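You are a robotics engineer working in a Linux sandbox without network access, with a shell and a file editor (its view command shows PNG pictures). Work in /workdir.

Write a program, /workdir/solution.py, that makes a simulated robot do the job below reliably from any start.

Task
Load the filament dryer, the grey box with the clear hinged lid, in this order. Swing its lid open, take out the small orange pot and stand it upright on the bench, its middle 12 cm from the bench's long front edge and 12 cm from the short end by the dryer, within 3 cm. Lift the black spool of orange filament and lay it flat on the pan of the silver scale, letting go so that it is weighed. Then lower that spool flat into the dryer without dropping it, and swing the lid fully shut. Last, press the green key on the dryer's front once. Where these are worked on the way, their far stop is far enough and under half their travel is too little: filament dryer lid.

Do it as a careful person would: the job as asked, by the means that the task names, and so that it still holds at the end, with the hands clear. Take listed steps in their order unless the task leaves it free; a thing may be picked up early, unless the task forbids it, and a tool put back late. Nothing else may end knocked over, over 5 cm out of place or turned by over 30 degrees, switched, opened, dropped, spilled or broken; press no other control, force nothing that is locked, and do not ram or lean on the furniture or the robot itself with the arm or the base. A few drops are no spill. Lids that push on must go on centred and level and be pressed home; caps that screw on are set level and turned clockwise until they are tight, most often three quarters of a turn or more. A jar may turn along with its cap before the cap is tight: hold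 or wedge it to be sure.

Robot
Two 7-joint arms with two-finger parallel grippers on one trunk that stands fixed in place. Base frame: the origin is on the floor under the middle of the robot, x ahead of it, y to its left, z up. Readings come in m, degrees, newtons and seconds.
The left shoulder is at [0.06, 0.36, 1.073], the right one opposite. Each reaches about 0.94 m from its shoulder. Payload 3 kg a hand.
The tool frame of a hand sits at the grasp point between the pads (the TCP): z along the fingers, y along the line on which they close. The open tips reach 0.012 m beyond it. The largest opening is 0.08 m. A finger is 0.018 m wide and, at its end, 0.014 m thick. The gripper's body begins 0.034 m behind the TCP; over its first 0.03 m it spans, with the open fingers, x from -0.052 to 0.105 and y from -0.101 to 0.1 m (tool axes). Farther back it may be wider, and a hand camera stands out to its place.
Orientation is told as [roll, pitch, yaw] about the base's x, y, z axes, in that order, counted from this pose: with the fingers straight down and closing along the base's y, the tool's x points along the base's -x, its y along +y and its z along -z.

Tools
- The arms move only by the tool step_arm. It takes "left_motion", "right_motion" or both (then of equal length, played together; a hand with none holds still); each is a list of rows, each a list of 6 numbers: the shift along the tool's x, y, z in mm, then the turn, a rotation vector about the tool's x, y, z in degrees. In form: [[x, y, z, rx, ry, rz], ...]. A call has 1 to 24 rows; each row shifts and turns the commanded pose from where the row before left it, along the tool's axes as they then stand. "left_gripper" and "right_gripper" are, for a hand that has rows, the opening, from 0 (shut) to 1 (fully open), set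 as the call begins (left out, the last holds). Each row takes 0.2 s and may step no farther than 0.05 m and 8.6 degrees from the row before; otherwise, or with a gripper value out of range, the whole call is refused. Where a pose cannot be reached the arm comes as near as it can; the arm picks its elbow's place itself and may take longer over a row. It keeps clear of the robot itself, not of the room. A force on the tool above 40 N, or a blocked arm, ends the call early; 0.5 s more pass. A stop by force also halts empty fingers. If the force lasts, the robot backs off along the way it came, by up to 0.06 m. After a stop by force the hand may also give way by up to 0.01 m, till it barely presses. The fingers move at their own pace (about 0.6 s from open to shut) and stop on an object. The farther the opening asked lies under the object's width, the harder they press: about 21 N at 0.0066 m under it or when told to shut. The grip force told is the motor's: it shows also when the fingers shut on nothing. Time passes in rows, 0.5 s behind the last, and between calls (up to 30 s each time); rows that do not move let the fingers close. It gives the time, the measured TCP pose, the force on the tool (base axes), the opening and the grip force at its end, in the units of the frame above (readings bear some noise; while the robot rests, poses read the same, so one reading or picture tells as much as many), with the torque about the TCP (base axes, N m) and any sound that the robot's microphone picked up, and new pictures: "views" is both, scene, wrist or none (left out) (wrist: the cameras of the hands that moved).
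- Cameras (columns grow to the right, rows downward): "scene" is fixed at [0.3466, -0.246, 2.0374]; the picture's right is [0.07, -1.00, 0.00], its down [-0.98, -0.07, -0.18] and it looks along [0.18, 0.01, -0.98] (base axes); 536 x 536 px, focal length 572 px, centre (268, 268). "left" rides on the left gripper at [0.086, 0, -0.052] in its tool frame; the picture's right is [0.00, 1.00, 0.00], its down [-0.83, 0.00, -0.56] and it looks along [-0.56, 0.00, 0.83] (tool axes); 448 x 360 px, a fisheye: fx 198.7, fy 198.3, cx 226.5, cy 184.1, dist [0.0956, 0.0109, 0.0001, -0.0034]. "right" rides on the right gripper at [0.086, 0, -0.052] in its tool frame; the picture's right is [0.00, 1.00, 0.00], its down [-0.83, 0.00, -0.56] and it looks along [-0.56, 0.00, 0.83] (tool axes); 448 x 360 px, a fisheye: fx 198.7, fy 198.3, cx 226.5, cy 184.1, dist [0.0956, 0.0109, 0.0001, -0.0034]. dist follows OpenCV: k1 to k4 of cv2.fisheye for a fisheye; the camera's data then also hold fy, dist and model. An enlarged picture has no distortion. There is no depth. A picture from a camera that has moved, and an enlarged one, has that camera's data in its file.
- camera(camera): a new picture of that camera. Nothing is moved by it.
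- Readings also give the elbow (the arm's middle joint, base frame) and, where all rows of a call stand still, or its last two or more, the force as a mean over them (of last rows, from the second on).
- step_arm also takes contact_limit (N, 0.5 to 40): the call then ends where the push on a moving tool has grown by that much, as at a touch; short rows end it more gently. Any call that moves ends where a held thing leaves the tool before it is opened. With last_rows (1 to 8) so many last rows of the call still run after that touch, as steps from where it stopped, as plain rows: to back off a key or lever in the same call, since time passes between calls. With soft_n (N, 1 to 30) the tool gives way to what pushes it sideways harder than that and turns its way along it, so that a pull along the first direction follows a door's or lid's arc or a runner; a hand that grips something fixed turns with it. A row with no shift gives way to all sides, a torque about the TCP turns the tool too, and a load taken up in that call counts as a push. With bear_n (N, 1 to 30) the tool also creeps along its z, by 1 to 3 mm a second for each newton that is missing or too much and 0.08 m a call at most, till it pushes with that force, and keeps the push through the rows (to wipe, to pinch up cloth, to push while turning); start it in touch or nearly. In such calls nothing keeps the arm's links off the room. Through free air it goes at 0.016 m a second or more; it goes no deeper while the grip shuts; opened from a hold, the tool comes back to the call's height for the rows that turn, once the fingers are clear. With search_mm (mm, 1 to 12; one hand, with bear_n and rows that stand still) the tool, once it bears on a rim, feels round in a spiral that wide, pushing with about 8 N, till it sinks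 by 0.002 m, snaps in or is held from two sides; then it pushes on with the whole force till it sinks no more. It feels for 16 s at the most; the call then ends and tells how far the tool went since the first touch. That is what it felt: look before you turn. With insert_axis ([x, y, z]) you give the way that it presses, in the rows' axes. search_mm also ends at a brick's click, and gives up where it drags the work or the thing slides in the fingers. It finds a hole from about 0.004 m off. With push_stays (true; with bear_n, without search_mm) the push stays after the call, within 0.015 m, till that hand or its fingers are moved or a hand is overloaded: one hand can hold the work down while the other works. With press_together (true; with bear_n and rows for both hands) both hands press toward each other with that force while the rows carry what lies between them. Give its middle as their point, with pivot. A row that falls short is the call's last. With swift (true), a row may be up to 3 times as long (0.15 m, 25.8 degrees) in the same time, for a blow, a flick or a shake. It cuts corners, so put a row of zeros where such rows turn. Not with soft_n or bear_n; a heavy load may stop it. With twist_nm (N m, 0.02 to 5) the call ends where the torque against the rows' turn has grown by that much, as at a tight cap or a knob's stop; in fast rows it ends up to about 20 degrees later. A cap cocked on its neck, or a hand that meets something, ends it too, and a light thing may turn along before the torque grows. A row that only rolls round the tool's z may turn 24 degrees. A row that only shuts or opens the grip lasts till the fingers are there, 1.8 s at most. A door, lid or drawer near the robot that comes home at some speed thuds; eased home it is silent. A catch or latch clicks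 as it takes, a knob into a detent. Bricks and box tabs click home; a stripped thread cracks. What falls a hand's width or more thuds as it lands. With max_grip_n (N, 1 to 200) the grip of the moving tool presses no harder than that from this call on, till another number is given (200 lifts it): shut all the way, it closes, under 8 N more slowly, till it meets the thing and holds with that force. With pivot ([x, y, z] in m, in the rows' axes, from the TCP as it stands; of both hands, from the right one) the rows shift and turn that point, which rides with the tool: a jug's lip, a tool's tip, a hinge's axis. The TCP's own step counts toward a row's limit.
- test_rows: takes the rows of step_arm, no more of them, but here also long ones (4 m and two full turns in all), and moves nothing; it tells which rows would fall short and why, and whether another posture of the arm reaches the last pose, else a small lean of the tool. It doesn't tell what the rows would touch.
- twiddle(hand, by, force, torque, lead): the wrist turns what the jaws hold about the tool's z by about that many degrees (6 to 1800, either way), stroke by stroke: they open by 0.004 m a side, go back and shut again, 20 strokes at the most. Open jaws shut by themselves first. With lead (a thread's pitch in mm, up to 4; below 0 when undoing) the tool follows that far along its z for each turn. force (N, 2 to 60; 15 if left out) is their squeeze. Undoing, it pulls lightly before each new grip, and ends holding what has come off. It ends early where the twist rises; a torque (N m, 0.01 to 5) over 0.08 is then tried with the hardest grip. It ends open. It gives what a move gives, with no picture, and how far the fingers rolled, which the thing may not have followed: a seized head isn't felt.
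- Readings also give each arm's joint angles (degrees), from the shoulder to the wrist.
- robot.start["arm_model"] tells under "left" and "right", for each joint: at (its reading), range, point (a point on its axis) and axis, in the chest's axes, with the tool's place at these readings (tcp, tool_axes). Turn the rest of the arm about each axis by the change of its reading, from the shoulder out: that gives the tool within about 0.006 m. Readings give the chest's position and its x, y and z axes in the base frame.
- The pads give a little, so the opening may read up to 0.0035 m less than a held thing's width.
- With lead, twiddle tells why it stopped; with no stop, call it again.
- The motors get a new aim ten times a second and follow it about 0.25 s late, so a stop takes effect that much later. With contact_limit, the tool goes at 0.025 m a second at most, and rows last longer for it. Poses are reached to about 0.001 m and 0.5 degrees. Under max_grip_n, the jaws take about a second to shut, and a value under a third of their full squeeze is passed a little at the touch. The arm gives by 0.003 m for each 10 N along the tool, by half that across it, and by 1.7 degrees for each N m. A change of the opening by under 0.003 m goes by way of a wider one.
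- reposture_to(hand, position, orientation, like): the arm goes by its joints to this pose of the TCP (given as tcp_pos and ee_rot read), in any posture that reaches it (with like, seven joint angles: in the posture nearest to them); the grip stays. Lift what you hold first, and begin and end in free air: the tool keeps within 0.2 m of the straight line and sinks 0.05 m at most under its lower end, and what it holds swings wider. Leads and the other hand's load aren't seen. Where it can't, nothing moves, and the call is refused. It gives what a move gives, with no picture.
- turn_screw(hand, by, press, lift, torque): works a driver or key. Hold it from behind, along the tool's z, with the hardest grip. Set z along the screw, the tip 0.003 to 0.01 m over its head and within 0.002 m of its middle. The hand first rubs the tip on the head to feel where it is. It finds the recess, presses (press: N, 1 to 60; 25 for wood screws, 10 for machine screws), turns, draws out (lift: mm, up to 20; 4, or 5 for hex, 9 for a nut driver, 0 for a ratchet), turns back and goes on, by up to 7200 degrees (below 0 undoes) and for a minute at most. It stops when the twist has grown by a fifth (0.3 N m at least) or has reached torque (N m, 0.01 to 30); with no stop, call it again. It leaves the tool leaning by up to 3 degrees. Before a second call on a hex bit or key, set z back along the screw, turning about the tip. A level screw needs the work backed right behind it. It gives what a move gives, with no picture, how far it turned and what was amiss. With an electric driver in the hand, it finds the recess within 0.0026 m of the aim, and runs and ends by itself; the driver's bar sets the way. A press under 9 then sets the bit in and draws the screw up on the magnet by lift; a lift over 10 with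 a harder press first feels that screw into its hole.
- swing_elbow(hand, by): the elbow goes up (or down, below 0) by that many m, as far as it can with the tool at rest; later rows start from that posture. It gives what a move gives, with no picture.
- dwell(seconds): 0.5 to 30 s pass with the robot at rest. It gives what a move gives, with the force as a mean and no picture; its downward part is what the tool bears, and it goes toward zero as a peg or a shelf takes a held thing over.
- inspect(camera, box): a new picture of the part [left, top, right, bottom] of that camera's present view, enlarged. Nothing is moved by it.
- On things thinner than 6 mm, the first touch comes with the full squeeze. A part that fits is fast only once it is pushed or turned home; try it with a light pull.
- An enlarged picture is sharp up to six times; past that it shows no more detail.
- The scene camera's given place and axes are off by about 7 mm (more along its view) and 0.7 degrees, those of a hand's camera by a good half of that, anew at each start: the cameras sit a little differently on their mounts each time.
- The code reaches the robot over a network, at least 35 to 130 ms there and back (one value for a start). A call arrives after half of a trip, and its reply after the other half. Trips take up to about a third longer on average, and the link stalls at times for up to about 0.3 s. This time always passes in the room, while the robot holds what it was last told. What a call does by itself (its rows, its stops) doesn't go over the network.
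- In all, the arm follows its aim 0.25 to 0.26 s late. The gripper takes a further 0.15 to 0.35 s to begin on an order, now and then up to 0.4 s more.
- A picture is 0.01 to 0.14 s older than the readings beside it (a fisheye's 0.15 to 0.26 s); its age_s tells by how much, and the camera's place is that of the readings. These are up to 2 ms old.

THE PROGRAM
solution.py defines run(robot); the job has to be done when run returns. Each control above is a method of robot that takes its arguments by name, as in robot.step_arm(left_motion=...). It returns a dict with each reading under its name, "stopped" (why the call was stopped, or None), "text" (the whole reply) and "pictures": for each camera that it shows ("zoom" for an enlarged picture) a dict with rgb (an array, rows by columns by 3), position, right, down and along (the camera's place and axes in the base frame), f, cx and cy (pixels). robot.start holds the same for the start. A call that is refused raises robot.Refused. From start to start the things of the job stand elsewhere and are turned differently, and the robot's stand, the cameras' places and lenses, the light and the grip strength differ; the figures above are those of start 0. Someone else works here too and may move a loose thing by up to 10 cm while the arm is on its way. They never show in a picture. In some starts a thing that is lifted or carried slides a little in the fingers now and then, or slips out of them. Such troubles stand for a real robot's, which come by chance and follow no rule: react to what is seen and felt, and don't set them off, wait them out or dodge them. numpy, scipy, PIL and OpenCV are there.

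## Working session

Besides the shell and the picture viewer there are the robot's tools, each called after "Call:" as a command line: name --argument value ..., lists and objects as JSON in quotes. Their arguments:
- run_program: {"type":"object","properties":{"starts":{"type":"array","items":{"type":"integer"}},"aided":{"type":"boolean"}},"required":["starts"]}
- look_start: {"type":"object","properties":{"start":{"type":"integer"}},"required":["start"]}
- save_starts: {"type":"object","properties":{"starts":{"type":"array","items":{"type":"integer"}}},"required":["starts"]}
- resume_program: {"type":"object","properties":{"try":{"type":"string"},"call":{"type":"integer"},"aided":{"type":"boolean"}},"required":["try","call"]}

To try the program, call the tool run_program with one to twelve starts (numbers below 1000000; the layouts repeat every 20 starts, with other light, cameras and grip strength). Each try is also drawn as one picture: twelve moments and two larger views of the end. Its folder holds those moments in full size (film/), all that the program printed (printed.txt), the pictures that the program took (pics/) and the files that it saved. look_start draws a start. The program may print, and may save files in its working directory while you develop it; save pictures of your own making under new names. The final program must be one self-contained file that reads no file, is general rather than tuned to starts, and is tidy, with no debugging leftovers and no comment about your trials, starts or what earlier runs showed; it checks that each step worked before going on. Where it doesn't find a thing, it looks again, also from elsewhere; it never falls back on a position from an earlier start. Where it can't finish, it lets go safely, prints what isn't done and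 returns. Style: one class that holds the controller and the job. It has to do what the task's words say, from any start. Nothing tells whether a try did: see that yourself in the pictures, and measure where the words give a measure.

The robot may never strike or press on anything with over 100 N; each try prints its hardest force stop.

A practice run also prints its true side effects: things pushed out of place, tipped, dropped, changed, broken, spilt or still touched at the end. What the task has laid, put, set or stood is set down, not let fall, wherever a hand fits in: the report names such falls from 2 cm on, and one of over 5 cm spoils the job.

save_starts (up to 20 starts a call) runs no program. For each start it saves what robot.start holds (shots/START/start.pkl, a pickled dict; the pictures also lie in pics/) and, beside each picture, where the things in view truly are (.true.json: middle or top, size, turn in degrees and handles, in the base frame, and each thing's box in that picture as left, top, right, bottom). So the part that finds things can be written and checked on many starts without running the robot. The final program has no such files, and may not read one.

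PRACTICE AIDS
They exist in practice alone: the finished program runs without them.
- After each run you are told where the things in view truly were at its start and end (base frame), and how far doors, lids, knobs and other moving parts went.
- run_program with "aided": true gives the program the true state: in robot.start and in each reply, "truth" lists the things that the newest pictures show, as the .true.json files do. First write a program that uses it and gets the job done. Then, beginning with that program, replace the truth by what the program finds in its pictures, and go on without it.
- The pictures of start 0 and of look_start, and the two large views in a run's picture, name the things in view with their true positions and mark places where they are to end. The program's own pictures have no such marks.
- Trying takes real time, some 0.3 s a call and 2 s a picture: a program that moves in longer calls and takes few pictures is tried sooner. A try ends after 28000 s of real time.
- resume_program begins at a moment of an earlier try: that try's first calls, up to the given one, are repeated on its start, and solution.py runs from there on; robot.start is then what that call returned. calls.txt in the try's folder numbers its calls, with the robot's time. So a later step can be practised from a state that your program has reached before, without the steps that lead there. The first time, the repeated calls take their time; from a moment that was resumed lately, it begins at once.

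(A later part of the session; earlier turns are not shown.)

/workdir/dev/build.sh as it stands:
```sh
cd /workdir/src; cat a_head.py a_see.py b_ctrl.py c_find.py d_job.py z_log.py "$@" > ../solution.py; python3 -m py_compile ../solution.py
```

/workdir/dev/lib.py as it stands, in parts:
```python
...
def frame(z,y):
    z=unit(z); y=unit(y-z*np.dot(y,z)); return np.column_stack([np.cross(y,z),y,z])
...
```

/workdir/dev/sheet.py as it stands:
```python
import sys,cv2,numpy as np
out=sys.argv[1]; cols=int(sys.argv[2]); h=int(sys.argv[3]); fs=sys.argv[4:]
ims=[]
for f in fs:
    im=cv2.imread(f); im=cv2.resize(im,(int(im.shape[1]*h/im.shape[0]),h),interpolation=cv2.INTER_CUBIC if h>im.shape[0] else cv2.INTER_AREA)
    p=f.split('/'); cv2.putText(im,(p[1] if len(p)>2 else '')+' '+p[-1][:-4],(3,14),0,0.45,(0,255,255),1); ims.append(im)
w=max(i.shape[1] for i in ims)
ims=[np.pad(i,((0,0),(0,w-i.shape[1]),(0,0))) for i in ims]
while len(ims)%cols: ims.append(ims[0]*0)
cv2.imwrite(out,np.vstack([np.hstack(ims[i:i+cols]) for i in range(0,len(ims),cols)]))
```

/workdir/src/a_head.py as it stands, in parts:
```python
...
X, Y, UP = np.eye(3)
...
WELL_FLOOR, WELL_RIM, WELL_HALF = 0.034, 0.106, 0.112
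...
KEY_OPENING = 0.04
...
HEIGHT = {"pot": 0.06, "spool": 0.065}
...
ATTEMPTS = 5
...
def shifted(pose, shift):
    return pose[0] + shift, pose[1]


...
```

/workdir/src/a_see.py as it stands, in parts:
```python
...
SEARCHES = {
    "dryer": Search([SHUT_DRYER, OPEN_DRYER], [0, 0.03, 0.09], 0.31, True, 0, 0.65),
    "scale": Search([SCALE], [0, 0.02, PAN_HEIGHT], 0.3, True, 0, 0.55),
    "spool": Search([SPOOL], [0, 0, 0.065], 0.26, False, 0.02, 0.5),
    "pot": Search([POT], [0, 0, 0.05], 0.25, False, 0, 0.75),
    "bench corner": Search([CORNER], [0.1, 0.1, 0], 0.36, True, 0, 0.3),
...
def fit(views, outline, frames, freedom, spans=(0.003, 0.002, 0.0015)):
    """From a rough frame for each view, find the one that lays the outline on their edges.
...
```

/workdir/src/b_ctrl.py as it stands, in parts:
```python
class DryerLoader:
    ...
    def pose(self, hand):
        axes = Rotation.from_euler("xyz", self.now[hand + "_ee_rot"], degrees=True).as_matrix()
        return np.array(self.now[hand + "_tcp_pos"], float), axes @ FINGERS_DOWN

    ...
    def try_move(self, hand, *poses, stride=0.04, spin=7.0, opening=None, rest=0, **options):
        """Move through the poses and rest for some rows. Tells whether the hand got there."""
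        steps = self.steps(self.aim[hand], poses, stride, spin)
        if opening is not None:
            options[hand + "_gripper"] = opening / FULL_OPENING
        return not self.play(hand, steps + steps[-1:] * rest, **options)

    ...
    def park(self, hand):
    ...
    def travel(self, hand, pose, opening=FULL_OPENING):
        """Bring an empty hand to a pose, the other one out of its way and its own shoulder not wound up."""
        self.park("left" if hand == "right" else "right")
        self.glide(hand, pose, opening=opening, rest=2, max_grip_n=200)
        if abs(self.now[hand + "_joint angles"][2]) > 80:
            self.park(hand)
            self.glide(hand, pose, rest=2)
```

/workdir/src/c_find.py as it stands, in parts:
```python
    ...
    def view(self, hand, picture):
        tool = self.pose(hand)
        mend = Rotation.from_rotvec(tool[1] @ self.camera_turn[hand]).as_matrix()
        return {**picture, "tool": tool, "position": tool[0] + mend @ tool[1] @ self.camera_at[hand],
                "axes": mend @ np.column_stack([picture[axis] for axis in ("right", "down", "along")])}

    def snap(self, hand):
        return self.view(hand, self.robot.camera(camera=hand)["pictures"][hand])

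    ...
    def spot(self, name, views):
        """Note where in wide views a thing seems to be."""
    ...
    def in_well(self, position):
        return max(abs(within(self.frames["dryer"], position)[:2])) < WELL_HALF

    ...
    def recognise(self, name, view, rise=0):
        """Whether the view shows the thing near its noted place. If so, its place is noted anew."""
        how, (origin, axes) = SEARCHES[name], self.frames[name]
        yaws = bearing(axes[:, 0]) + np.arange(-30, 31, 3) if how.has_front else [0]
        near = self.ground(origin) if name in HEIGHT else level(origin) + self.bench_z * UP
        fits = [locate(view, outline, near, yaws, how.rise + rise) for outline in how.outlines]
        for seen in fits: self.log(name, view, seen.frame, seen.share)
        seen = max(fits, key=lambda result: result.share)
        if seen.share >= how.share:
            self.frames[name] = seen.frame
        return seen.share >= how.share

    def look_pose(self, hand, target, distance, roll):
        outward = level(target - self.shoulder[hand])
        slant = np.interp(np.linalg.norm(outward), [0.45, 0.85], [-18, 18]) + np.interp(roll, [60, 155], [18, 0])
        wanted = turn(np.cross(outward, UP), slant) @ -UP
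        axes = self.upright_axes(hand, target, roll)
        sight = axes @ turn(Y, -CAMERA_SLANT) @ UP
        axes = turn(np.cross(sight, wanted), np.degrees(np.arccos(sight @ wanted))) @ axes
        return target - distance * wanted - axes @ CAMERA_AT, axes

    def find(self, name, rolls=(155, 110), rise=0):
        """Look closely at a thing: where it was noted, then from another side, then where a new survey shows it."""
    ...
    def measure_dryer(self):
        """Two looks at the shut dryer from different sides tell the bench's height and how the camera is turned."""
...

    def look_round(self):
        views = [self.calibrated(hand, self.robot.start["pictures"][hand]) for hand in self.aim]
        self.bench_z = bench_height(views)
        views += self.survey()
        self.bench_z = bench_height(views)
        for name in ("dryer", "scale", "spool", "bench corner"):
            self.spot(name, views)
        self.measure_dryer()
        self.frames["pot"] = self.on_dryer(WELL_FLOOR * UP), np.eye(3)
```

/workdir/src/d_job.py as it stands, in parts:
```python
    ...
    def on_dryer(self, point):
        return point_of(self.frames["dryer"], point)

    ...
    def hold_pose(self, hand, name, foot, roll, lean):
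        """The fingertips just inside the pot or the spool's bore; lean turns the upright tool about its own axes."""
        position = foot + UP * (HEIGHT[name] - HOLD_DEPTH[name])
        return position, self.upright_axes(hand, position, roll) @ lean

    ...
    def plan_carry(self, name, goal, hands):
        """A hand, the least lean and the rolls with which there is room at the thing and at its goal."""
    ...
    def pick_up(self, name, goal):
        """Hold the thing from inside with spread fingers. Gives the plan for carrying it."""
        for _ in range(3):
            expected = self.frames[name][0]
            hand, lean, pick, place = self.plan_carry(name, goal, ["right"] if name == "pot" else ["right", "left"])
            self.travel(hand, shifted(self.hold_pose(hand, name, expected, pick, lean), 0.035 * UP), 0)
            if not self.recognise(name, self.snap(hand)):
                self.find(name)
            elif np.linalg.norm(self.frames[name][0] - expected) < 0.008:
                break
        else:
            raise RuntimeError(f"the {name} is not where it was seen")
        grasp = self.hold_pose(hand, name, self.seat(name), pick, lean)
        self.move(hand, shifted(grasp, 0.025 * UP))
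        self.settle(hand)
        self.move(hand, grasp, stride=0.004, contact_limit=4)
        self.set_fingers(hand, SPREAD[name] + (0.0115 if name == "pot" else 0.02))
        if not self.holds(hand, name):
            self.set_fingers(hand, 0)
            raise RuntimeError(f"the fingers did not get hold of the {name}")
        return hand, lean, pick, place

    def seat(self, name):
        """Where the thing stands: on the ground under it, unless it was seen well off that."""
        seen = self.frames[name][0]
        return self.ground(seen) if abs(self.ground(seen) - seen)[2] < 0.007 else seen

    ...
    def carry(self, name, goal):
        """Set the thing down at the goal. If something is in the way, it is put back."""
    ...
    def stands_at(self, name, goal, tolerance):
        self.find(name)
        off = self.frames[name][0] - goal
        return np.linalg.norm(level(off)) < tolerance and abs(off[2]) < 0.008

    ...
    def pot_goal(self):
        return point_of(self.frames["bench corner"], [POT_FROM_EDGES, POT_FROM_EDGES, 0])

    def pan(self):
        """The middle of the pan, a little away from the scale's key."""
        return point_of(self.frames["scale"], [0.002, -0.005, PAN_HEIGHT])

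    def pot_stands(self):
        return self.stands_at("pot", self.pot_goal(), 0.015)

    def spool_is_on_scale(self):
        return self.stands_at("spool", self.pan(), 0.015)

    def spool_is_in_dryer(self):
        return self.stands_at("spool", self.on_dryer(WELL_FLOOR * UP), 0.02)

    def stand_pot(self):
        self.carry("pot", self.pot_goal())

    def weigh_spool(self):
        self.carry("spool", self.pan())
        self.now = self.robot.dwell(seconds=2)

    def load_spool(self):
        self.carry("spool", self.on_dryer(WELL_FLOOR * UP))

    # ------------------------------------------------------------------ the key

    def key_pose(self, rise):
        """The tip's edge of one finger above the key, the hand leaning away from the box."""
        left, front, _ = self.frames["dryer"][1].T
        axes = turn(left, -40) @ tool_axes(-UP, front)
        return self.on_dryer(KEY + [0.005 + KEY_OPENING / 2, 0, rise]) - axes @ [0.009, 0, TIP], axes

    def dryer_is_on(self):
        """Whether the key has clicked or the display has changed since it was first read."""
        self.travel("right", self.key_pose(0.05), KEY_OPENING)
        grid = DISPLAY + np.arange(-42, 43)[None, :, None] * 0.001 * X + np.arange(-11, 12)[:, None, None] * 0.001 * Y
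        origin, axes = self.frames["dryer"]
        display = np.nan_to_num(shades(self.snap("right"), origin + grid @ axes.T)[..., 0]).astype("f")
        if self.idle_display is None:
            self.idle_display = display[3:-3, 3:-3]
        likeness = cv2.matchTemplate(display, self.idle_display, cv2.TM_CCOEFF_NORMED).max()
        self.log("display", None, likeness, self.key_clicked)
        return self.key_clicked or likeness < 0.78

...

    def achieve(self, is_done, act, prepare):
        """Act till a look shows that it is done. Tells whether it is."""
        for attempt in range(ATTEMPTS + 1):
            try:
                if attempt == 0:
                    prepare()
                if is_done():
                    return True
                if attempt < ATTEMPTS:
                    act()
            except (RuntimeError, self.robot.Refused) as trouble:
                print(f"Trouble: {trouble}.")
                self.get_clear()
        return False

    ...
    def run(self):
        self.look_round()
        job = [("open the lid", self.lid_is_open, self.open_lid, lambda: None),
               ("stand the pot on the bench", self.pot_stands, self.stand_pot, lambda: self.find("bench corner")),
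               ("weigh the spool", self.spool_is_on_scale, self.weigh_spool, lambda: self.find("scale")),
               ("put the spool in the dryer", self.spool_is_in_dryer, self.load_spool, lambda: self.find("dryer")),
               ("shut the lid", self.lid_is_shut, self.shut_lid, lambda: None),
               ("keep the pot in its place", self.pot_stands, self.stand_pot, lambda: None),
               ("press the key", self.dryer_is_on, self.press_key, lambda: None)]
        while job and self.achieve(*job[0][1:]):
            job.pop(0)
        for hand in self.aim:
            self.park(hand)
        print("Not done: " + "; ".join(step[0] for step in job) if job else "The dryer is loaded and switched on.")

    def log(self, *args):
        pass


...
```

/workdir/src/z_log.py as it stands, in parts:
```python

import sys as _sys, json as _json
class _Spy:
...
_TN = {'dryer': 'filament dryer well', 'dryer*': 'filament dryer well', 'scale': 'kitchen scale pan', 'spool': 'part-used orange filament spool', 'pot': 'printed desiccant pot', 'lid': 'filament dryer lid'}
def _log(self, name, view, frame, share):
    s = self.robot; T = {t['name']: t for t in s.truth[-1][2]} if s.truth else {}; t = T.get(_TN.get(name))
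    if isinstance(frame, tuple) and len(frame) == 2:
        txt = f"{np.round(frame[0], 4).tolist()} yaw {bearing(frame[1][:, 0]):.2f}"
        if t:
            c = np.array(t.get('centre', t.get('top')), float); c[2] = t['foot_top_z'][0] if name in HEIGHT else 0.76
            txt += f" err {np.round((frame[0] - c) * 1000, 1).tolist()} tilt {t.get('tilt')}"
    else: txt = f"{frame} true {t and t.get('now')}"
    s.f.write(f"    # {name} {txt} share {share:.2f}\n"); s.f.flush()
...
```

```bash
cd /workdir; ls runs/035_start13/pics/*.png | xargs -n1 basename | tr '\n' ' '; head -70 runs/035_start14/calls.txt | tail -30 | cut -c1-150; python3 dev/sheet.py /tmp/s.png 2 600 runs/035_start14/pics/058_right.png runs/035_start14/pics/054_zoom.png $(ls runs/035_start13/pics/*_right.png | sed -n '6,7p')
```

```text
000_left.png 000_right.png 000_scene.png 006_left.png 010_right.png 013_right.png 016_zoom.png 019_zoom.png 021_zoom.png 024_right.png 049_zoom.png 051_right.png 055_zoom.png 058_zoom.png 060_right.png 063_zoom.png 065_right.png 068_zoom.png 070_right.png 072_zoom.png 076_zoom.png 078_right.png 081_zoom.png 083_right.png 085_zoom.png 088_right.png 090_zoom.png 093_zoom.png 096_right.png 098_zoom.png 100_right.png 103_zoom.png 105_right.png 107_zoom.png 111_zoom.png 113_right.png 115_zoom.png 118_right.png 134_zoom.png 136_zoom.png 140_zoom.png 144_right.png 162_zoom.png 164_zoom.png 166_zoom.png 168_right.png 185_zoom.png 187_zoom.png 190_right.png 193_right.png 215_zoom.png 217_right.png 220_zoom.png 225_right.png 233_right.png 41 126.7 s step_arm
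42 126.8 s camera
43 132.3 s step_arm
44 134.7 s step_arm
45 134.8 s inspect
46 140.3 s step_arm
47 142.7 s step_arm
48 142.8 s camera
49 148.2 s step_arm
50 150.6 s step_arm
51 150.7 s inspect
52 156.2 s step_arm
53 158.6 s step_arm
54 158.8 s camera
55 164.3 s step_arm
56 166.7 s step_arm
57 166.8 s inspect
58 169.0 s step_arm
59 170.6 s step_arm
60 170.7 s inspect
61 176.1 s step_arm
62 178.5 s step_arm
63 178.6 s camera
64 184.1 s step_arm
65 186.4 s step_arm
66 186.5 s inspect
67 192.2 s step_arm
68 194.6 s step_arm
69 194.7 s camera
70 200.2 s step_arm
```

View /tmp/s.png

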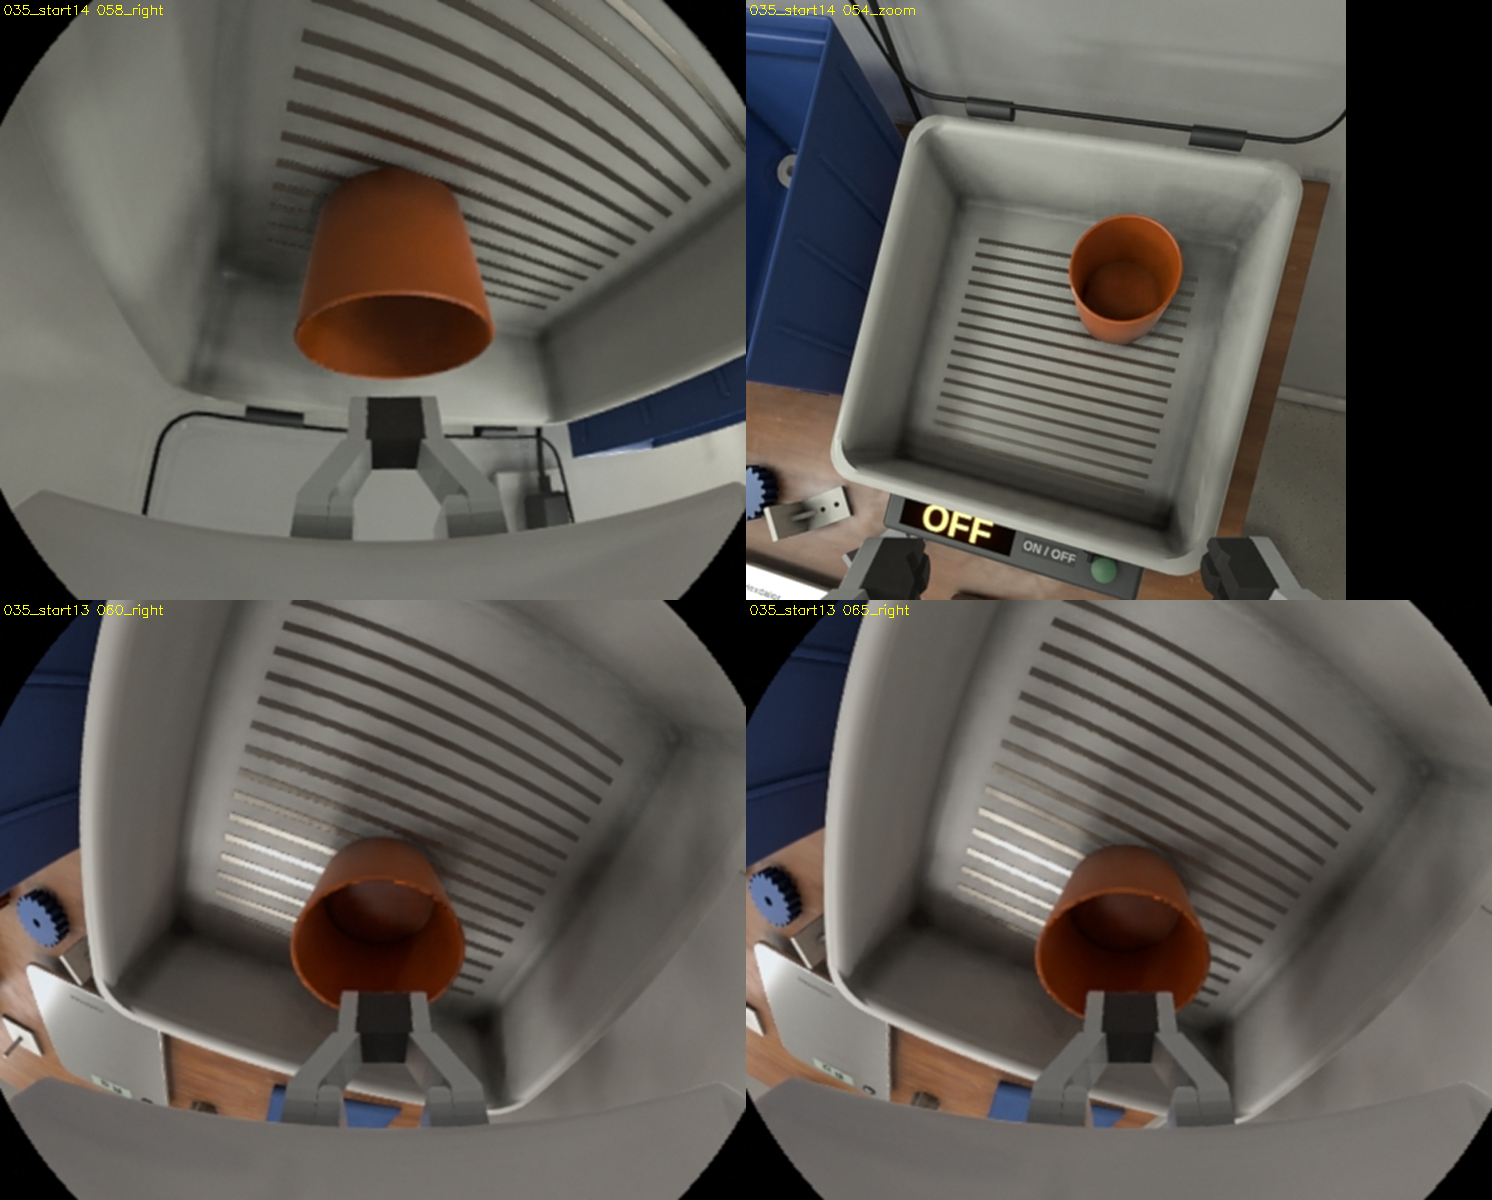

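```bash
cd /workdir; python3 - <<'E'
p='src/d_job.py'; s=open(p).read()
s=s.replace('''            expected = self.frames[name][0]
            hand, lean, pick, place = self.plan_carry(name, goal, ["right"] if name == "pot" else ["right", "left"])
            self.travel(hand, shifted(self.hold_pose(hand, name, expected, pick, lean), 0.035 * UP), 0)
            if not self.recognise(name, self.snap(hand)):
                self.find(name)
            elif np.linalg.norm(self.frames[name][0] - expected) < 0.008:
                break
        else:
            raise RuntimeError(f"the {name} is not where it was seen")
        grasp = self.hold_pose(hand, name, self.seat(name), pick, lean)
''','''            hand, lean, pick, place = self.plan_carry(name, goal, ["right"] if name == "pot" else ["right", "left"])
            grasp = self.hold_pose(hand, name, self.seat(name), pick, lean)
            self.travel(hand, shifted(grasp, 0.035 * UP), 0)
            if self.still_there(name, self.snap(hand)):
                break
            self.find(name)
        else:
            raise RuntimeError(f"the {name} is not where it was seen")
''')
a=s.index('    def pot_stands(self):'); b=s.index('    # ------------------------------------------------------------------ the key')
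s=s[:a]+'''    def pot_stands(self):
        return self.stands_at("pot", self.pot_goal(), 0.015)

    def pot_still_stands(self):
        return self.stands_at("pot", self.pot_goal(), 0.026)

    def spool_is_on_scale(self):
        return self.stands_at("spool", self.pan(), 0.015)

    def spool_is_in_dryer(self):
        return self.stands_at("spool", self.on_dryer(WELL_FLOOR * UP), 0.02)

    def keep_lid_open(self):
        if not self.achieve(self.lid_is_open, self.open_lid):
            raise RuntimeError("the lid does not stay open")

    def stand_pot(self):
        if self.in_well(self.frames["pot"][0]):
            self.keep_lid_open()
        self.carry("pot", self.pot_goal())

    def weigh_spool(self):
        if np.linalg.norm(self.frames["spool"][0] - self.pan()) > 0.16:
            self.find("scale")
        self.carry("spool", self.pan())
        self.now = self.robot.dwell(seconds=2)

    def load_spool(self):
        self.keep_lid_open()
        self.carry("spool", self.on_dryer(WELL_FLOOR * UP))

'''+s[b:]
s=s.replace('''        self.travel("right", self.key_pose(0.05), KEY_OPENING)
        grid''','''        self.find("dryer")
        self.travel("right", self.key_pose(0.05), KEY_OPENING)
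        grid''')
a=s.index('    def achieve(self'); b=s.index('    def log(self')
s=s[:a]+'''    def achieve(self, is_done, act):
        """Act till a look shows that it is done. Tells whether it is."""
        for attempt in range(ATTEMPTS + 1):
            try:
                if is_done():
                    return True
                if attempt < ATTEMPTS:
                    act()
            except (RuntimeError, self.robot.Refused) as trouble:
                print(f"Trouble: {trouble}.")
                self.get_clear()
        return False

    def get_clear(self):
        for hand in set(self.aim) - self.parked:
            self.aim[hand] = self.pose(hand)
            self.try_move(hand, shifted(self.aim[hand], -0.04 * self.aim[hand][1][:, 2]), contact_limit=15)

    def hands_are_parked(self):
        return self.parked == set(self.aim)

    def park_hands(self):
        for hand in self.aim:
            self.park(hand)

    def run(self):
        job = [("find the things", self.knows_the_bench, self.look_round),
               ("open the lid", self.lid_is_open, self.open_lid),
               ("stand the pot on the bench", self.pot_stands, self.stand_pot),
               ("weigh the spool", self.spool_is_on_scale, self.weigh_spool),
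               ("put the spool in the dryer", self.spool_is_in_dryer, self.load_spool),
               ("shut the lid", self.lid_is_shut, self.shut_lid),
               ("check the pot", self.pot_still_stands, self.stand_pot),
               ("press the key", self.dryer_is_on, self.press_key)]
        while job and self.achieve(*job[0][1:]):
            job.pop(0)
        undone = [step[0] for step in job]
        if not self.achieve(self.hands_are_parked, self.park_hands):
            undone.append("take the hands away")
        print("Not done: " + "; ".join(undone) if undone else "The dryer is loaded and switched on.")

'''+s[b:]
open(p,'w').write(s)

p='src/c_find.py'; s=open(p).read()
s=s.replace('''    def look_pose(self''','''    def still_there(self, name, view):
        """Whether the view shows the thing at its noted place, though the fingers may hide a part of it."""
        seen = fit([view], SEARCHES[name].outlines[0], [self.frames[name]], [0.01, 0.01])
        self.log(name + "?", view, seen.frame, seen.share)
        return seen.share > 0.35 and np.linalg.norm(seen.frame[0] - self.frames[name][0]) < 0.006

    def look_pose(self''')
s=s.replace('''        self.measure_dryer()
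        self.frames["pot"]''','''        self.find("bench corner")
        self.frames["pot"]''')
s=s.replace('''        for name in ("dryer", "scale", "spool", "bench corner"):
            self.spot(name, views)
''','''        for name in ("dryer", "scale", "spool", "bench corner"):
            self.spot(name, views)
        self.measure_dryer()
''')
s=s.replace('''    def look_round(self):
''','''    def knows_the_bench(self):
        return "pot" in self.frames

    def look_round(self):
''')
open(p,'w').write(s)

p='src/z_log.py'; s=open(p).read()
s=s.replace("t = T.get(_TN.get(name))","t = T.get(_TN.get(name.strip('?')))\n    if view is not None:\n        with open('views.pkl', 'ab') as fh: _pickle.dump((s.n, name, {**view, 'rgb': cv2.imencode('.png', view['rgb'])[1]}, frame, share, dict(self.frames), t), fh)")
s=s.replace("if name in HEIGHT else","if name.strip('?') in HEIGHT else")
s=s.replace("import sys as _sys, json as _json","import sys as _sys, json as _json, pickle as _pickle")
open(p,'w').write(s)
E
tail -16 src/c_find.py; bash dev/build.sh
```

```text
                    return self.lid_angle
        raise RuntimeError("the lid was not found")

    def knows_the_bench(self):
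        return "pot" in self.frames

    def look_round(self):
        views = [self.calibrated(hand, self.robot.start["pictures"][hand]) for hand in self.aim]
        self.bench_z = bench_height(views)
        views += self.survey()
        self.bench_z = bench_height(views)
        for name in ("dryer", "scale", "spool", "bench corner"):
            self.spot(name, views)
        self.measure_dryer()
        self.find("bench corner")
        self.frames["pot"] = self.on_dryer(WELL_FLOOR * UP), np.eye(3)
```

Call:
run_program --starts '[14,21,22,24,26,27,28,30,31,32]' --aided true

```text
start 14: the program ran to its end; ended at 388 s after 158 calls; force stops 0; side effects: none; picture: runs/036_start14/film.png
truly, at the start (base frame, m): filament dryer lid middle [0.901, -0.434, 0.879], turned to -0.0 degrees (shut 0.0, open 100.0); printed desiccant pot middle [0.877, -0.41, 0.824], turned -135.0 degrees; bench front strip top [1.004, 0.552, 0.76], turned -135.0 degrees; part-used orange filament spool middle [0.758, 0.337, 0.792], turned -112.0 degrees; kitchen scale pan top [0.819, -0.041, 0.778], turned -135.0 degrees; filament dryer well top [0.905, -0.438, 0.794], turned -135.0 degrees
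truly, at the end (base frame, m): filament dryer lid middle [0.901, -0.434, 0.879], turned to -0.0 degrees (shut 0.0, open 100.0); printed desiccant pot middle [0.413, -0.027, 0.79], turned -118.0 degrees; bench front strip top [1.004, 0.552, 0.76], turned -135.0 degrees; part-used orange filament spool middle [0.91, -0.442, 0.826], turned -159.0 degrees; kitchen scale pan top [0.819, -0.041, 0.778], turned -135.0 degrees; filament dryer well top [0.905, -0.438, 0.794], turned -135.0 degrees; filament dryer key middle [0.752, -0.387, 0.823], slid to -0.0 (shut 0.0, open 0.003); cleaning cloth middle [0.587, -0.212, 0.763], its own corners [[0.58, -0.104, 0.761], [0.575, -0.109, 0.763], [0.579, -0.111, 0.764], [0.583, -0.111, 0.766]], 27% lying open; marker pen cap middle [0.703, -0.329, 0.769], turned 51.0 degrees
truly, parts that move: filament dryer lid turns from 0 (shut) to 100 (open) degrees: -0 at the start, -0 to 84.9 on the way, -0 at the end; filament dryer key slides from 0 (shut) to 3 (open) mm: -0 at the start, -0 to 3 on the way, -0 at the end; kitchen scale tare button slides from 0 (shut) to 2 (open) mm: -0 at the start, -0 to -0 on the way, -0 at the end
The dryer is loaded and switched on.

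start 21: the program ran to its end; ended at 370 s after 154 calls; force stops 0; side effects: none; picture: runs/036_start21/film.png
truly, at the start (base frame, m): filament dryer lid middle [0.901, -0.434, 0.879], turned to -0.0 degrees (shut 0.0, open 100.0); printed desiccant pot middle [0.877, -0.41, 0.824], turned -135.0 degrees; bench front strip top [1.004, 0.552, 0.76], turned -135.0 degrees; part-used orange filament spool middle [0.62, 0.18, 0.792], turned -155.0 degrees; kitchen scale pan top [0.819, -0.041, 0.778], turned -135.0 degrees; filament dryer well top [0.905, -0.438, 0.794], turned -135.0 degrees; filament dryer key middle [0.752, -0.387, 0.823], slid to -0.0 (shut 0.0, open 0.003)
truly, at the end (base frame, m): filament dryer lid middle [0.901, -0.434, 0.879], turned to -0.0 degrees (shut 0.0, open 100.0); printed desiccant pot middle [0.411, -0.027, 0.79], turned -118.0 degrees; bench front strip top [1.004, 0.552, 0.76], turned -135.0 degrees; part-used orange filament spool middle [0.904, -0.438, 0.826], turned -134.0 degrees; kitchen scale pan top [0.819, -0.041, 0.778], turned -135.0 degrees; filament dryer well top [0.905, -0.438, 0.794], turned -135.0 degrees; filament dryer key middle [0.752, -0.387, 0.823], slid to -0.0 (shut 0.0, open 0.003); cleaning cloth middle [0.587, -0.212, 0.763], its own corners [[0.58, -0.104, 0.761], [0.575, -0.109, 0.763], [0.579, -0.111, 0.764], [0.583, -0.111, 0.766]], 27% lying open; marker pen cap middle [0.703, -0.329, 0.769], turned 51.0 degrees
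truly, parts that move: filament dryer lid turns from 0 (shut) to 100 (open) degrees: -0 at the start, -0 to 84.5 on the way, -0 at the end; filament dryer key slides from 0 (shut) to 3 (open) mm: -0 at the start, -0 to 3 on the way, -0 at the end; kitchen scale tare button slides from 0 (shut) to 2 (open) mm: -0 at the start, -0 to -0 on the way, -0 at the end
The dryer is loaded and switched on.

start 22: the program ran to its end; ended at 384 s after 160 calls; force stops 0; side effects: none; picture: runs/036_start22/film.png
truly, at the start (base frame, m): filament dryer lid middle [0.901, -0.434, 0.879], turned to -0.0 degrees (shut 0.0, open 100.0); printed desiccant pot middle [0.877, -0.41, 0.824], turned -135.0 degrees; bench front strip top [1.004, 0.552, 0.76], turned -135.0 degrees; part-used orange filament spool middle [0.633, 0.22, 0.792], turned 21.0 degrees; kitchen scale pan top [0.819, -0.041, 0.778], turned -135.0 degrees; filament dryer well top [0.905, -0.438, 0.794], turned -135.0 degrees; filament dryer key middle [0.752, -0.387, 0.823], slid to -0.0 (shut 0.0, open 0.003)
truly, at the end (base frame, m): filament dryer lid middle [0.901, -0.434, 0.879], turned to -0.0 degrees (shut 0.0, open 100.0); printed desiccant pot middle [0.413, -0.027, 0.79], turned -118.0 degrees; bench front strip top [1.004, 0.552, 0.76], turned -135.0 degrees; part-used orange filament spool middle [0.905, -0.436, 0.826], turned 14.0 degrees; kitchen scale pan top [0.819, -0.041, 0.778], turned -135.0 degrees; filament dryer well top [0.905, -0.438, 0.794], turned -135.0 degrees; filament dryer key middle [0.752, -0.387, 0.823], slid to -0.0 (shut 0.0, open 0.003); cleaning cloth middle [0.587, -0.212, 0.763], its own corners [[0.58, -0.104, 0.761], [0.575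, -0.109, 0.763], [0.579, -0.111, 0.764], [0.583, -0.111, 0.766]], 27% lying open; marker pen cap middle [0.703, -0.329, 0.769], turned 51.0 degrees
truly, parts that move: filament dryer lid turns from 0 (shut) to 100 (open) degrees: -0 at the start, -0 to 84.7 on the way, -0 at the end; filament dryer key slides from 0 (shut) to 3 (open) mm: -0 at the start, -0 to 3 on the way, -0 at the end; kitchen scale tare button slides from 0 (shut) to 2 (open) mm: -0 at the start, -0 to -0 on the way, -0 at the end
The dryer is loaded and switched on.

start 24: the program ran to its end; ended at 385 s after 160 calls; force stops 0; side effects: none; picture: runs/036_start24/film.png
truly, at the start (base frame, m): filament dryer lid middle [0.866, -0.47, 0.879], turned to -0.0 degrees (shut 0.0, open 100.0); printed desiccant pot middle [0.842, -0.445, 0.824], turned -135.0 degrees; bench front strip top [0.969, 0.516, 0.76], turned -135.0 degrees; part-used orange filament spool middle [0.601, 0.157, 0.792], turned 134.0 degrees; kitchen scale pan top [0.783, -0.076, 0.778], turned -135.0 degrees; filament dryer well top [0.87, -0.474, 0.794], turned -135.0 degrees; filament dryer key middle [0.716, -0.422, 0.823], slid to -0.0 (shut 0.0, open 0.003)
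truly, at the end (base frame, m): filament dryer lid middle [0.866, -0.47, 0.879], turned to -0.0 degrees (shut 0.0, open 100.0); printed desiccant pot middle [0.373, -0.062, 0.79], turned -96.0 degrees; bench front strip top [0.969, 0.516, 0.76], turned -135.0 degrees; part-used orange filament spool middle [0.869, -0.474, 0.826], turned 122.0 degrees; kitchen scale pan top [0.783, -0.076, 0.778], turned -135.0 degrees; filament dryer well top [0.87, -0.474, 0.794], turned -135.0 degrees; filament dryer key middle [0.716, -0.422, 0.823], slid to -0.0 (shut 0.0, open 0.003); cleaning cloth middle [0.552, -0.247, 0.763], its own corners [[0.545, -0.14, 0.761], [0.54, -0.144, 0.763], [0.543, -0.146, 0.764], [0.548, -0.147, 0.766]], 27% lying open; marker pen cap middle [0.667, -0.365, 0.769], turned 51.0 degrees
truly, parts that move: filament dryer lid turns from 0 (shut) to 100 (open) degrees: -0 at the start, -0 to 84.4 on the way, -0 at the end; filament dryer key slides from 0 (shut) to 3 (open) mm: -0 at the start, -0 to 3 on the way, -0 at the end; kitchen scale tare button slides from 0 (shut) to 2 (open) mm: -0 at the start, -0 to -0 on the way, -0 at the end
The dryer is loaded and switched on.

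start 26: the program ran to its end; ended at 381 s after 163 calls; force stops 0; side effects: none; picture: runs/036_start26/film.png
truly, at the start (base frame, m): filament dryer lid middle [0.901, -0.434, 0.879], turned to -0.0 degrees (shut 0.0, open 100.0); printed desiccant pot middle [0.877, -0.41, 0.824], turned -135.0 degrees; bench front strip top [1.004, 0.552, 0.76], turned -135.0 degrees; part-used orange filament spool middle [0.584, 0.157, 0.792], turned -141.0 degrees; kitchen scale pan top [0.819, -0.041, 0.778], turned -135.0 degrees; filament dryer well top [0.905, -0.438, 0.794], turned -135.0 degrees; filament dryer key middle [0.752, -0.387, 0.823], slid to -0.0 (shut 0.0, open 0.003)
truly, at the end (base frame, m): filament dryer lid middle [0.901, -0.434, 0.879], turned to -0.0 degrees (shut 0.0, open 100.0); printed desiccant pot middle [0.411, -0.028, 0.79], turned -118.0 degrees; bench front strip top [1.004, 0.552, 0.76], turned -135.0 degrees; part-used orange filament spool middle [0.904, -0.438, 0.826], turned -116.0 degrees; kitchen scale pan top [0.819, -0.041, 0.778], turned -135.0 degrees; filament dryer well top [0.905, -0.438, 0.794], turned -135.0 degrees; filament dryer key middle [0.752, -0.387, 0.823], slid to -0.0 (shut 0.0, open 0.003); cleaning cloth middle [0.587, -0.212, 0.763], its own corners [[0.58, -0.104, 0.761], [0.575, -0.109, 0.763], [0.579, -0.111, 0.764], [0.583, -0.111, 0.766]], 27% lying open; marker pen cap middle [0.703, -0.329, 0.769], turned 51.0 degrees
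truly, parts that move: filament dryer lid turns from 0 (shut) to 100 (open) degrees: -0 at the start, -0 to 85 on the way, -0 at the end; filament dryer key slides from 0 (shut) to 3 (open) mm: -0 at the start, -0 to 3 on the way, -0 at the end; kitchen scale tare button slides from 0 (shut) to 2 (open) mm: -0 at the start, -0 to -0 on the way, -0 at the end
The dryer is loaded and switched on.

start 27: the program ran to its end; ended at 384 s after 153 calls; force stops 0; side effects: none; picture: runs/036_start27/film.png
truly, at the start (base frame, m): filament dryer lid middle [0.901, -0.434, 0.879], turned to -0.0 degrees (shut 0.0, open 100.0); printed desiccant pot middle [0.877, -0.41, 0.824], turned -135.0 degrees; bench front strip top [1.004, 0.552, 0.76], turned -135.0 degrees; part-used orange filament spool middle [0.529, 0.109, 0.792], turned -52.0 degrees; kitchen scale pan top [0.819, -0.041, 0.778], turned -135.0 degrees; filament dryer well top [0.905, -0.438, 0.794], turned -135.0 degrees; filament dryer key middle [0.752, -0.387, 0.823], slid to -0.0 (shut 0.0, open 0.003)
truly, at the end (base frame, m): filament dryer lid middle [0.901, -0.434, 0.879], turned to -0.0 degrees (shut 0.0, open 100.0); printed desiccant pot middle [0.413, -0.028, 0.79], turned -123.0 degrees; bench front strip top [1.004, 0.552, 0.76], turned -135.0 degrees; part-used orange filament spool middle [0.904, -0.437, 0.826], turned -22.0 degrees; kitchen scale pan top [0.819, -0.041, 0.778], turned -135.0 degrees; filament dryer well top [0.905, -0.438, 0.794], turned -135.0 degrees; filament dryer key middle [0.752, -0.387, 0.823], slid to -0.0 (shut 0.0, open 0.003); cleaning cloth middle [0.587, -0.212, 0.763], its own corners [[0.58, -0.104, 0.761], [0.575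, -0.109, 0.763], [0.579, -0.111, 0.764], [0.583, -0.111, 0.766]], 27% lying open; marker pen cap middle [0.703, -0.329, 0.769], turned 51.0 degrees
truly, parts that move: filament dryer lid turns from 0 (shut) to 100 (open) degrees: -0 at the start, -0 to 84.1 on the way, -0 at the end; filament dryer key slides from 0 (shut) to 3 (open) mm: -0 at the start, -0 to 3 on the way, -0 at the end; kitchen scale tare button slides from 0 (shut) to 2 (open) mm: -0 at the start, -0 to -0 on the way, -0 at the end
The dryer is loaded and switched on.

start 28: the program ran to its end; ended at 386 s after 157 calls; force stops 0; side effects: none; picture: runs/036_start28/film.png
truly, at the start (base frame, m): filament dryer lid middle [0.901, -0.434, 0.879], turned to -0.0 degrees (shut 0.0, open 100.0); printed desiccant pot middle [0.877, -0.41, 0.824], turned -135.0 degrees; bench front strip top [1.004, 0.552, 0.76], turned -135.0 degrees; part-used orange filament spool middle [0.637, 0.216, 0.792], turned -36.0 degrees; kitchen scale pan top [0.819, -0.041, 0.778], turned -135.0 degrees; filament dryer well top [0.905, -0.438, 0.794], turned -135.0 degrees
truly, at the end (base frame, m): filament dryer lid middle [0.901, -0.434, 0.879], turned to -0.0 degrees (shut 0.0, open 100.0); printed desiccant pot middle [0.414, -0.027, 0.79], turned -119.0 degrees; bench front strip top [1.004, 0.552, 0.76], turned -135.0 degrees; part-used orange filament spool middle [0.904, -0.436, 0.826], turned -16.0 degrees; kitchen scale pan top [0.819, -0.041, 0.778], turned -135.0 degrees; filament dryer well top [0.905, -0.438, 0.794], turned -135.0 degrees; filament dryer key middle [0.752, -0.387, 0.823], slid to -0.0 (shut 0.0, open 0.003); cleaning cloth middle [0.587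, -0.212, 0.763], its own corners [[0.58, -0.104, 0.761], [0.575, -0.109, 0.763], [0.579, -0.111, 0.764], [0.583, -0.111, 0.766]], 27% lying open; marker pen cap middle [0.703, -0.329, 0.769], turned 51.0 degrees
truly, parts that move: filament dryer lid turns from 0 (shut) to 100 (open) degrees: -0 at the start, -0 to 84.5 on the way, -0 at the end; filament dryer key slides from 0 (shut) to 3 (open) mm: -0 at the start, -0 to 3 on the way, -0 at the end; kitchen scale tare button slides from 0 (shut) to 2 (open) mm: -0 at the start, -0 to -0 on the way, -0 at the end
The dryer is loaded and switched on.

start 30: the program ran to its end; ended at 394 s after 159 calls; force stops 0; side effects: none; picture: runs/036_start30/film.png
truly, at the start (base frame, m): filament dryer lid middle [0.901, -0.434, 0.879], turned to -0.0 degrees (shut 0.0, open 100.0); printed desiccant pot middle [0.877, -0.41, 0.824], turned -135.0 degrees; bench front strip top [1.004, 0.552, 0.76], turned -135.0 degrees; part-used orange filament spool middle [0.682, 0.198, 0.792], turned 46.0 degrees; kitchen scale pan top [0.819, -0.041, 0.778], turned -135.0 degrees; filament dryer well top [0.905, -0.438, 0.794], turned -135.0 degrees; filament dryer key middle [0.752, -0.387, 0.823], slid to -0.0 (shut 0.0, open 0.003)
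truly, at the end (base frame, m): filament dryer lid middle [0.901, -0.434, 0.879], turned to -0.0 degrees (shut 0.0, open 100.0); printed desiccant pot middle [0.413, -0.027, 0.79], turned -118.0 degrees; bench front strip top [1.004, 0.552, 0.76], turned -135.0 degrees; part-used orange filament spool middle [0.905, -0.44, 0.826], turned 7.0 degrees; kitchen scale pan top [0.819, -0.041, 0.778], turned -135.0 degrees; filament dryer well top [0.905, -0.438, 0.794], turned -135.0 degrees; filament dryer key middle [0.752, -0.387, 0.823], slid to -0.0 (shut 0.0, open 0.003); cleaning cloth middle [0.587, -0.212, 0.763], its own corners [[0.58, -0.104, 0.761], [0.575, -0.109, 0.763], [0.579, -0.111, 0.764], [0.583, -0.111, 0.766]], 27% lying open; marker pen cap middle [0.703, -0.329, 0.769], turned 51.0 degrees
truly, parts that move: filament dryer lid turns from 0 (shut) to 100 (open) degrees: -0 at the start, -0 to 84.6 on the way, -0 at the end; filament dryer key slides from 0 (shut) to 3 (open) mm: -0 at the start, -0 to 3 on the way, -0 at the end; kitchen scale tare button slides from 0 (shut) to 2 (open) mm: -0 at the start, -0 to -0 on the way, -0 at the end
The dryer is loaded and switched on.

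start 31: the program ran to its end; ended at 370 s after 153 calls; force stops 0; side effects: none; picture: runs/036_start31/film.png
truly, at the start (base frame, m): filament dryer lid middle [0.866, -0.47, 0.879], turned to -0.0 degrees (shut 0.0, open 100.0); printed desiccant pot middle [0.841, -0.445, 0.824], turned -135.0 degrees; bench front strip top [0.969, 0.516, 0.76], turned -135.0 degrees; part-used orange filament spool middle [0.565, 0.172, 0.792], turned 122.0 degrees; kitchen scale pan top [0.783, -0.076, 0.778], turned -135.0 degrees; filament dryer well top [0.87, -0.474, 0.794], turned -135.0 degrees; filament dryer key middle [0.716, -0.422, 0.823], slid to -0.0 (shut 0.0, open 0.003)
truly, at the end (base frame, m): filament dryer lid middle [0.866, -0.47, 0.879], turned to -0.0 degrees (shut 0.0, open 100.0); printed desiccant pot middle [0.376, -0.064, 0.79], turned -86.0 degrees; bench front strip top [0.969, 0.516, 0.76], turned -135.0 degrees; part-used orange filament spool middle [0.868, -0.474, 0.826], turned 110.0 degrees; kitchen scale pan top [0.783, -0.076, 0.778], turned -135.0 degrees; filament dryer well top [0.87, -0.474, 0.794], turned -135.0 degrees; filament dryer key middle [0.716, -0.422, 0.823], slid to -0.0 (shut 0.0, open 0.003); cleaning cloth middle [0.552, -0.247, 0.763], its own corners [[0.545, -0.14, 0.761], [0.54, -0.144, 0.763], [0.543, -0.146, 0.764], [0.548, -0.147, 0.766]], 27% lying open; marker pen cap middle [0.667, -0.365, 0.769], turned 51.0 degrees
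truly, parts that move: filament dryer lid turns from 0 (shut) to 100 (open) degrees: -0 at the start, -0 to 84.5 on the way, -0 at the end; filament dryer key slides from 0 (shut) to 3 (open) mm: -0 at the start, -0 to 3 on the way, -0 at the end; kitchen scale tare button slides from 0 (shut) to 2 (open) mm: -0 at the start, -0 to -0 on the way, -0 at the end
The dryer is loaded and switched on.

start 32: the program ran to its end; ended at 393 s after 164 calls; force stops 0; side effects: none; picture: runs/036_start32/film.png
truly, at the start (base frame, m): filament dryer lid middle [0.901, -0.434, 0.879], turned to -0.0 degrees (shut 0.0, open 100.0); printed desiccant pot middle [0.877, -0.41, 0.824], turned -135.0 degrees; bench front strip top [1.004, 0.552, 0.76], turned -135.0 degrees; part-used orange filament spool middle [0.713, 0.282, 0.792], turned 14.0 degrees; kitchen scale pan top [0.819, -0.041, 0.778], turned -135.0 degrees; filament dryer well top [0.905, -0.438, 0.794], turned -135.0 degrees
truly, at the end (base frame, m): filament dryer lid middle [0.901, -0.434, 0.879], turned to -0.0 degrees (shut 0.0, open 100.0); printed desiccant pot middle [0.408, -0.031, 0.79], turned -144.0 degrees; bench front strip top [1.004, 0.552, 0.76], turned -135.0 degrees; part-used orange filament spool middle [0.905, -0.437, 0.826], turned -36.0 degrees; kitchen scale pan top [0.819, -0.041, 0.778], turned -135.0 degrees; filament dryer well top [0.905, -0.438, 0.794], turned -135.0 degrees; filament dryer key middle [0.752, -0.387, 0.823], slid to -0.0 (shut 0.0, open 0.003); cleaning cloth middle [0.587, -0.212, 0.763], its own corners [[0.58, -0.104, 0.761], [0.575, -0.109, 0.763], [0.579, -0.111, 0.764], [0.583, -0.111, 0.766]], 27% lying open;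 marker pen cap middle [0.703, -0.33, 0.769], turned 51.0 degrees
truly, parts that move: filament dryer lid turns from 0 (shut) to 100 (open) degrees: -0 at the start, -0 to 84.9 on the way, -0 at the end; kitchen scale tare button slides from 0 (shut) to 2 (open) mm: -0 at the start, -0 to -0 on the way, -0 at the end; filament dryer key slides from 0 (shut) to 3 (open) mm: -0 at the start, -0 to 3 on the way, -0 at the end
The dryer is loaded and switched on.
```

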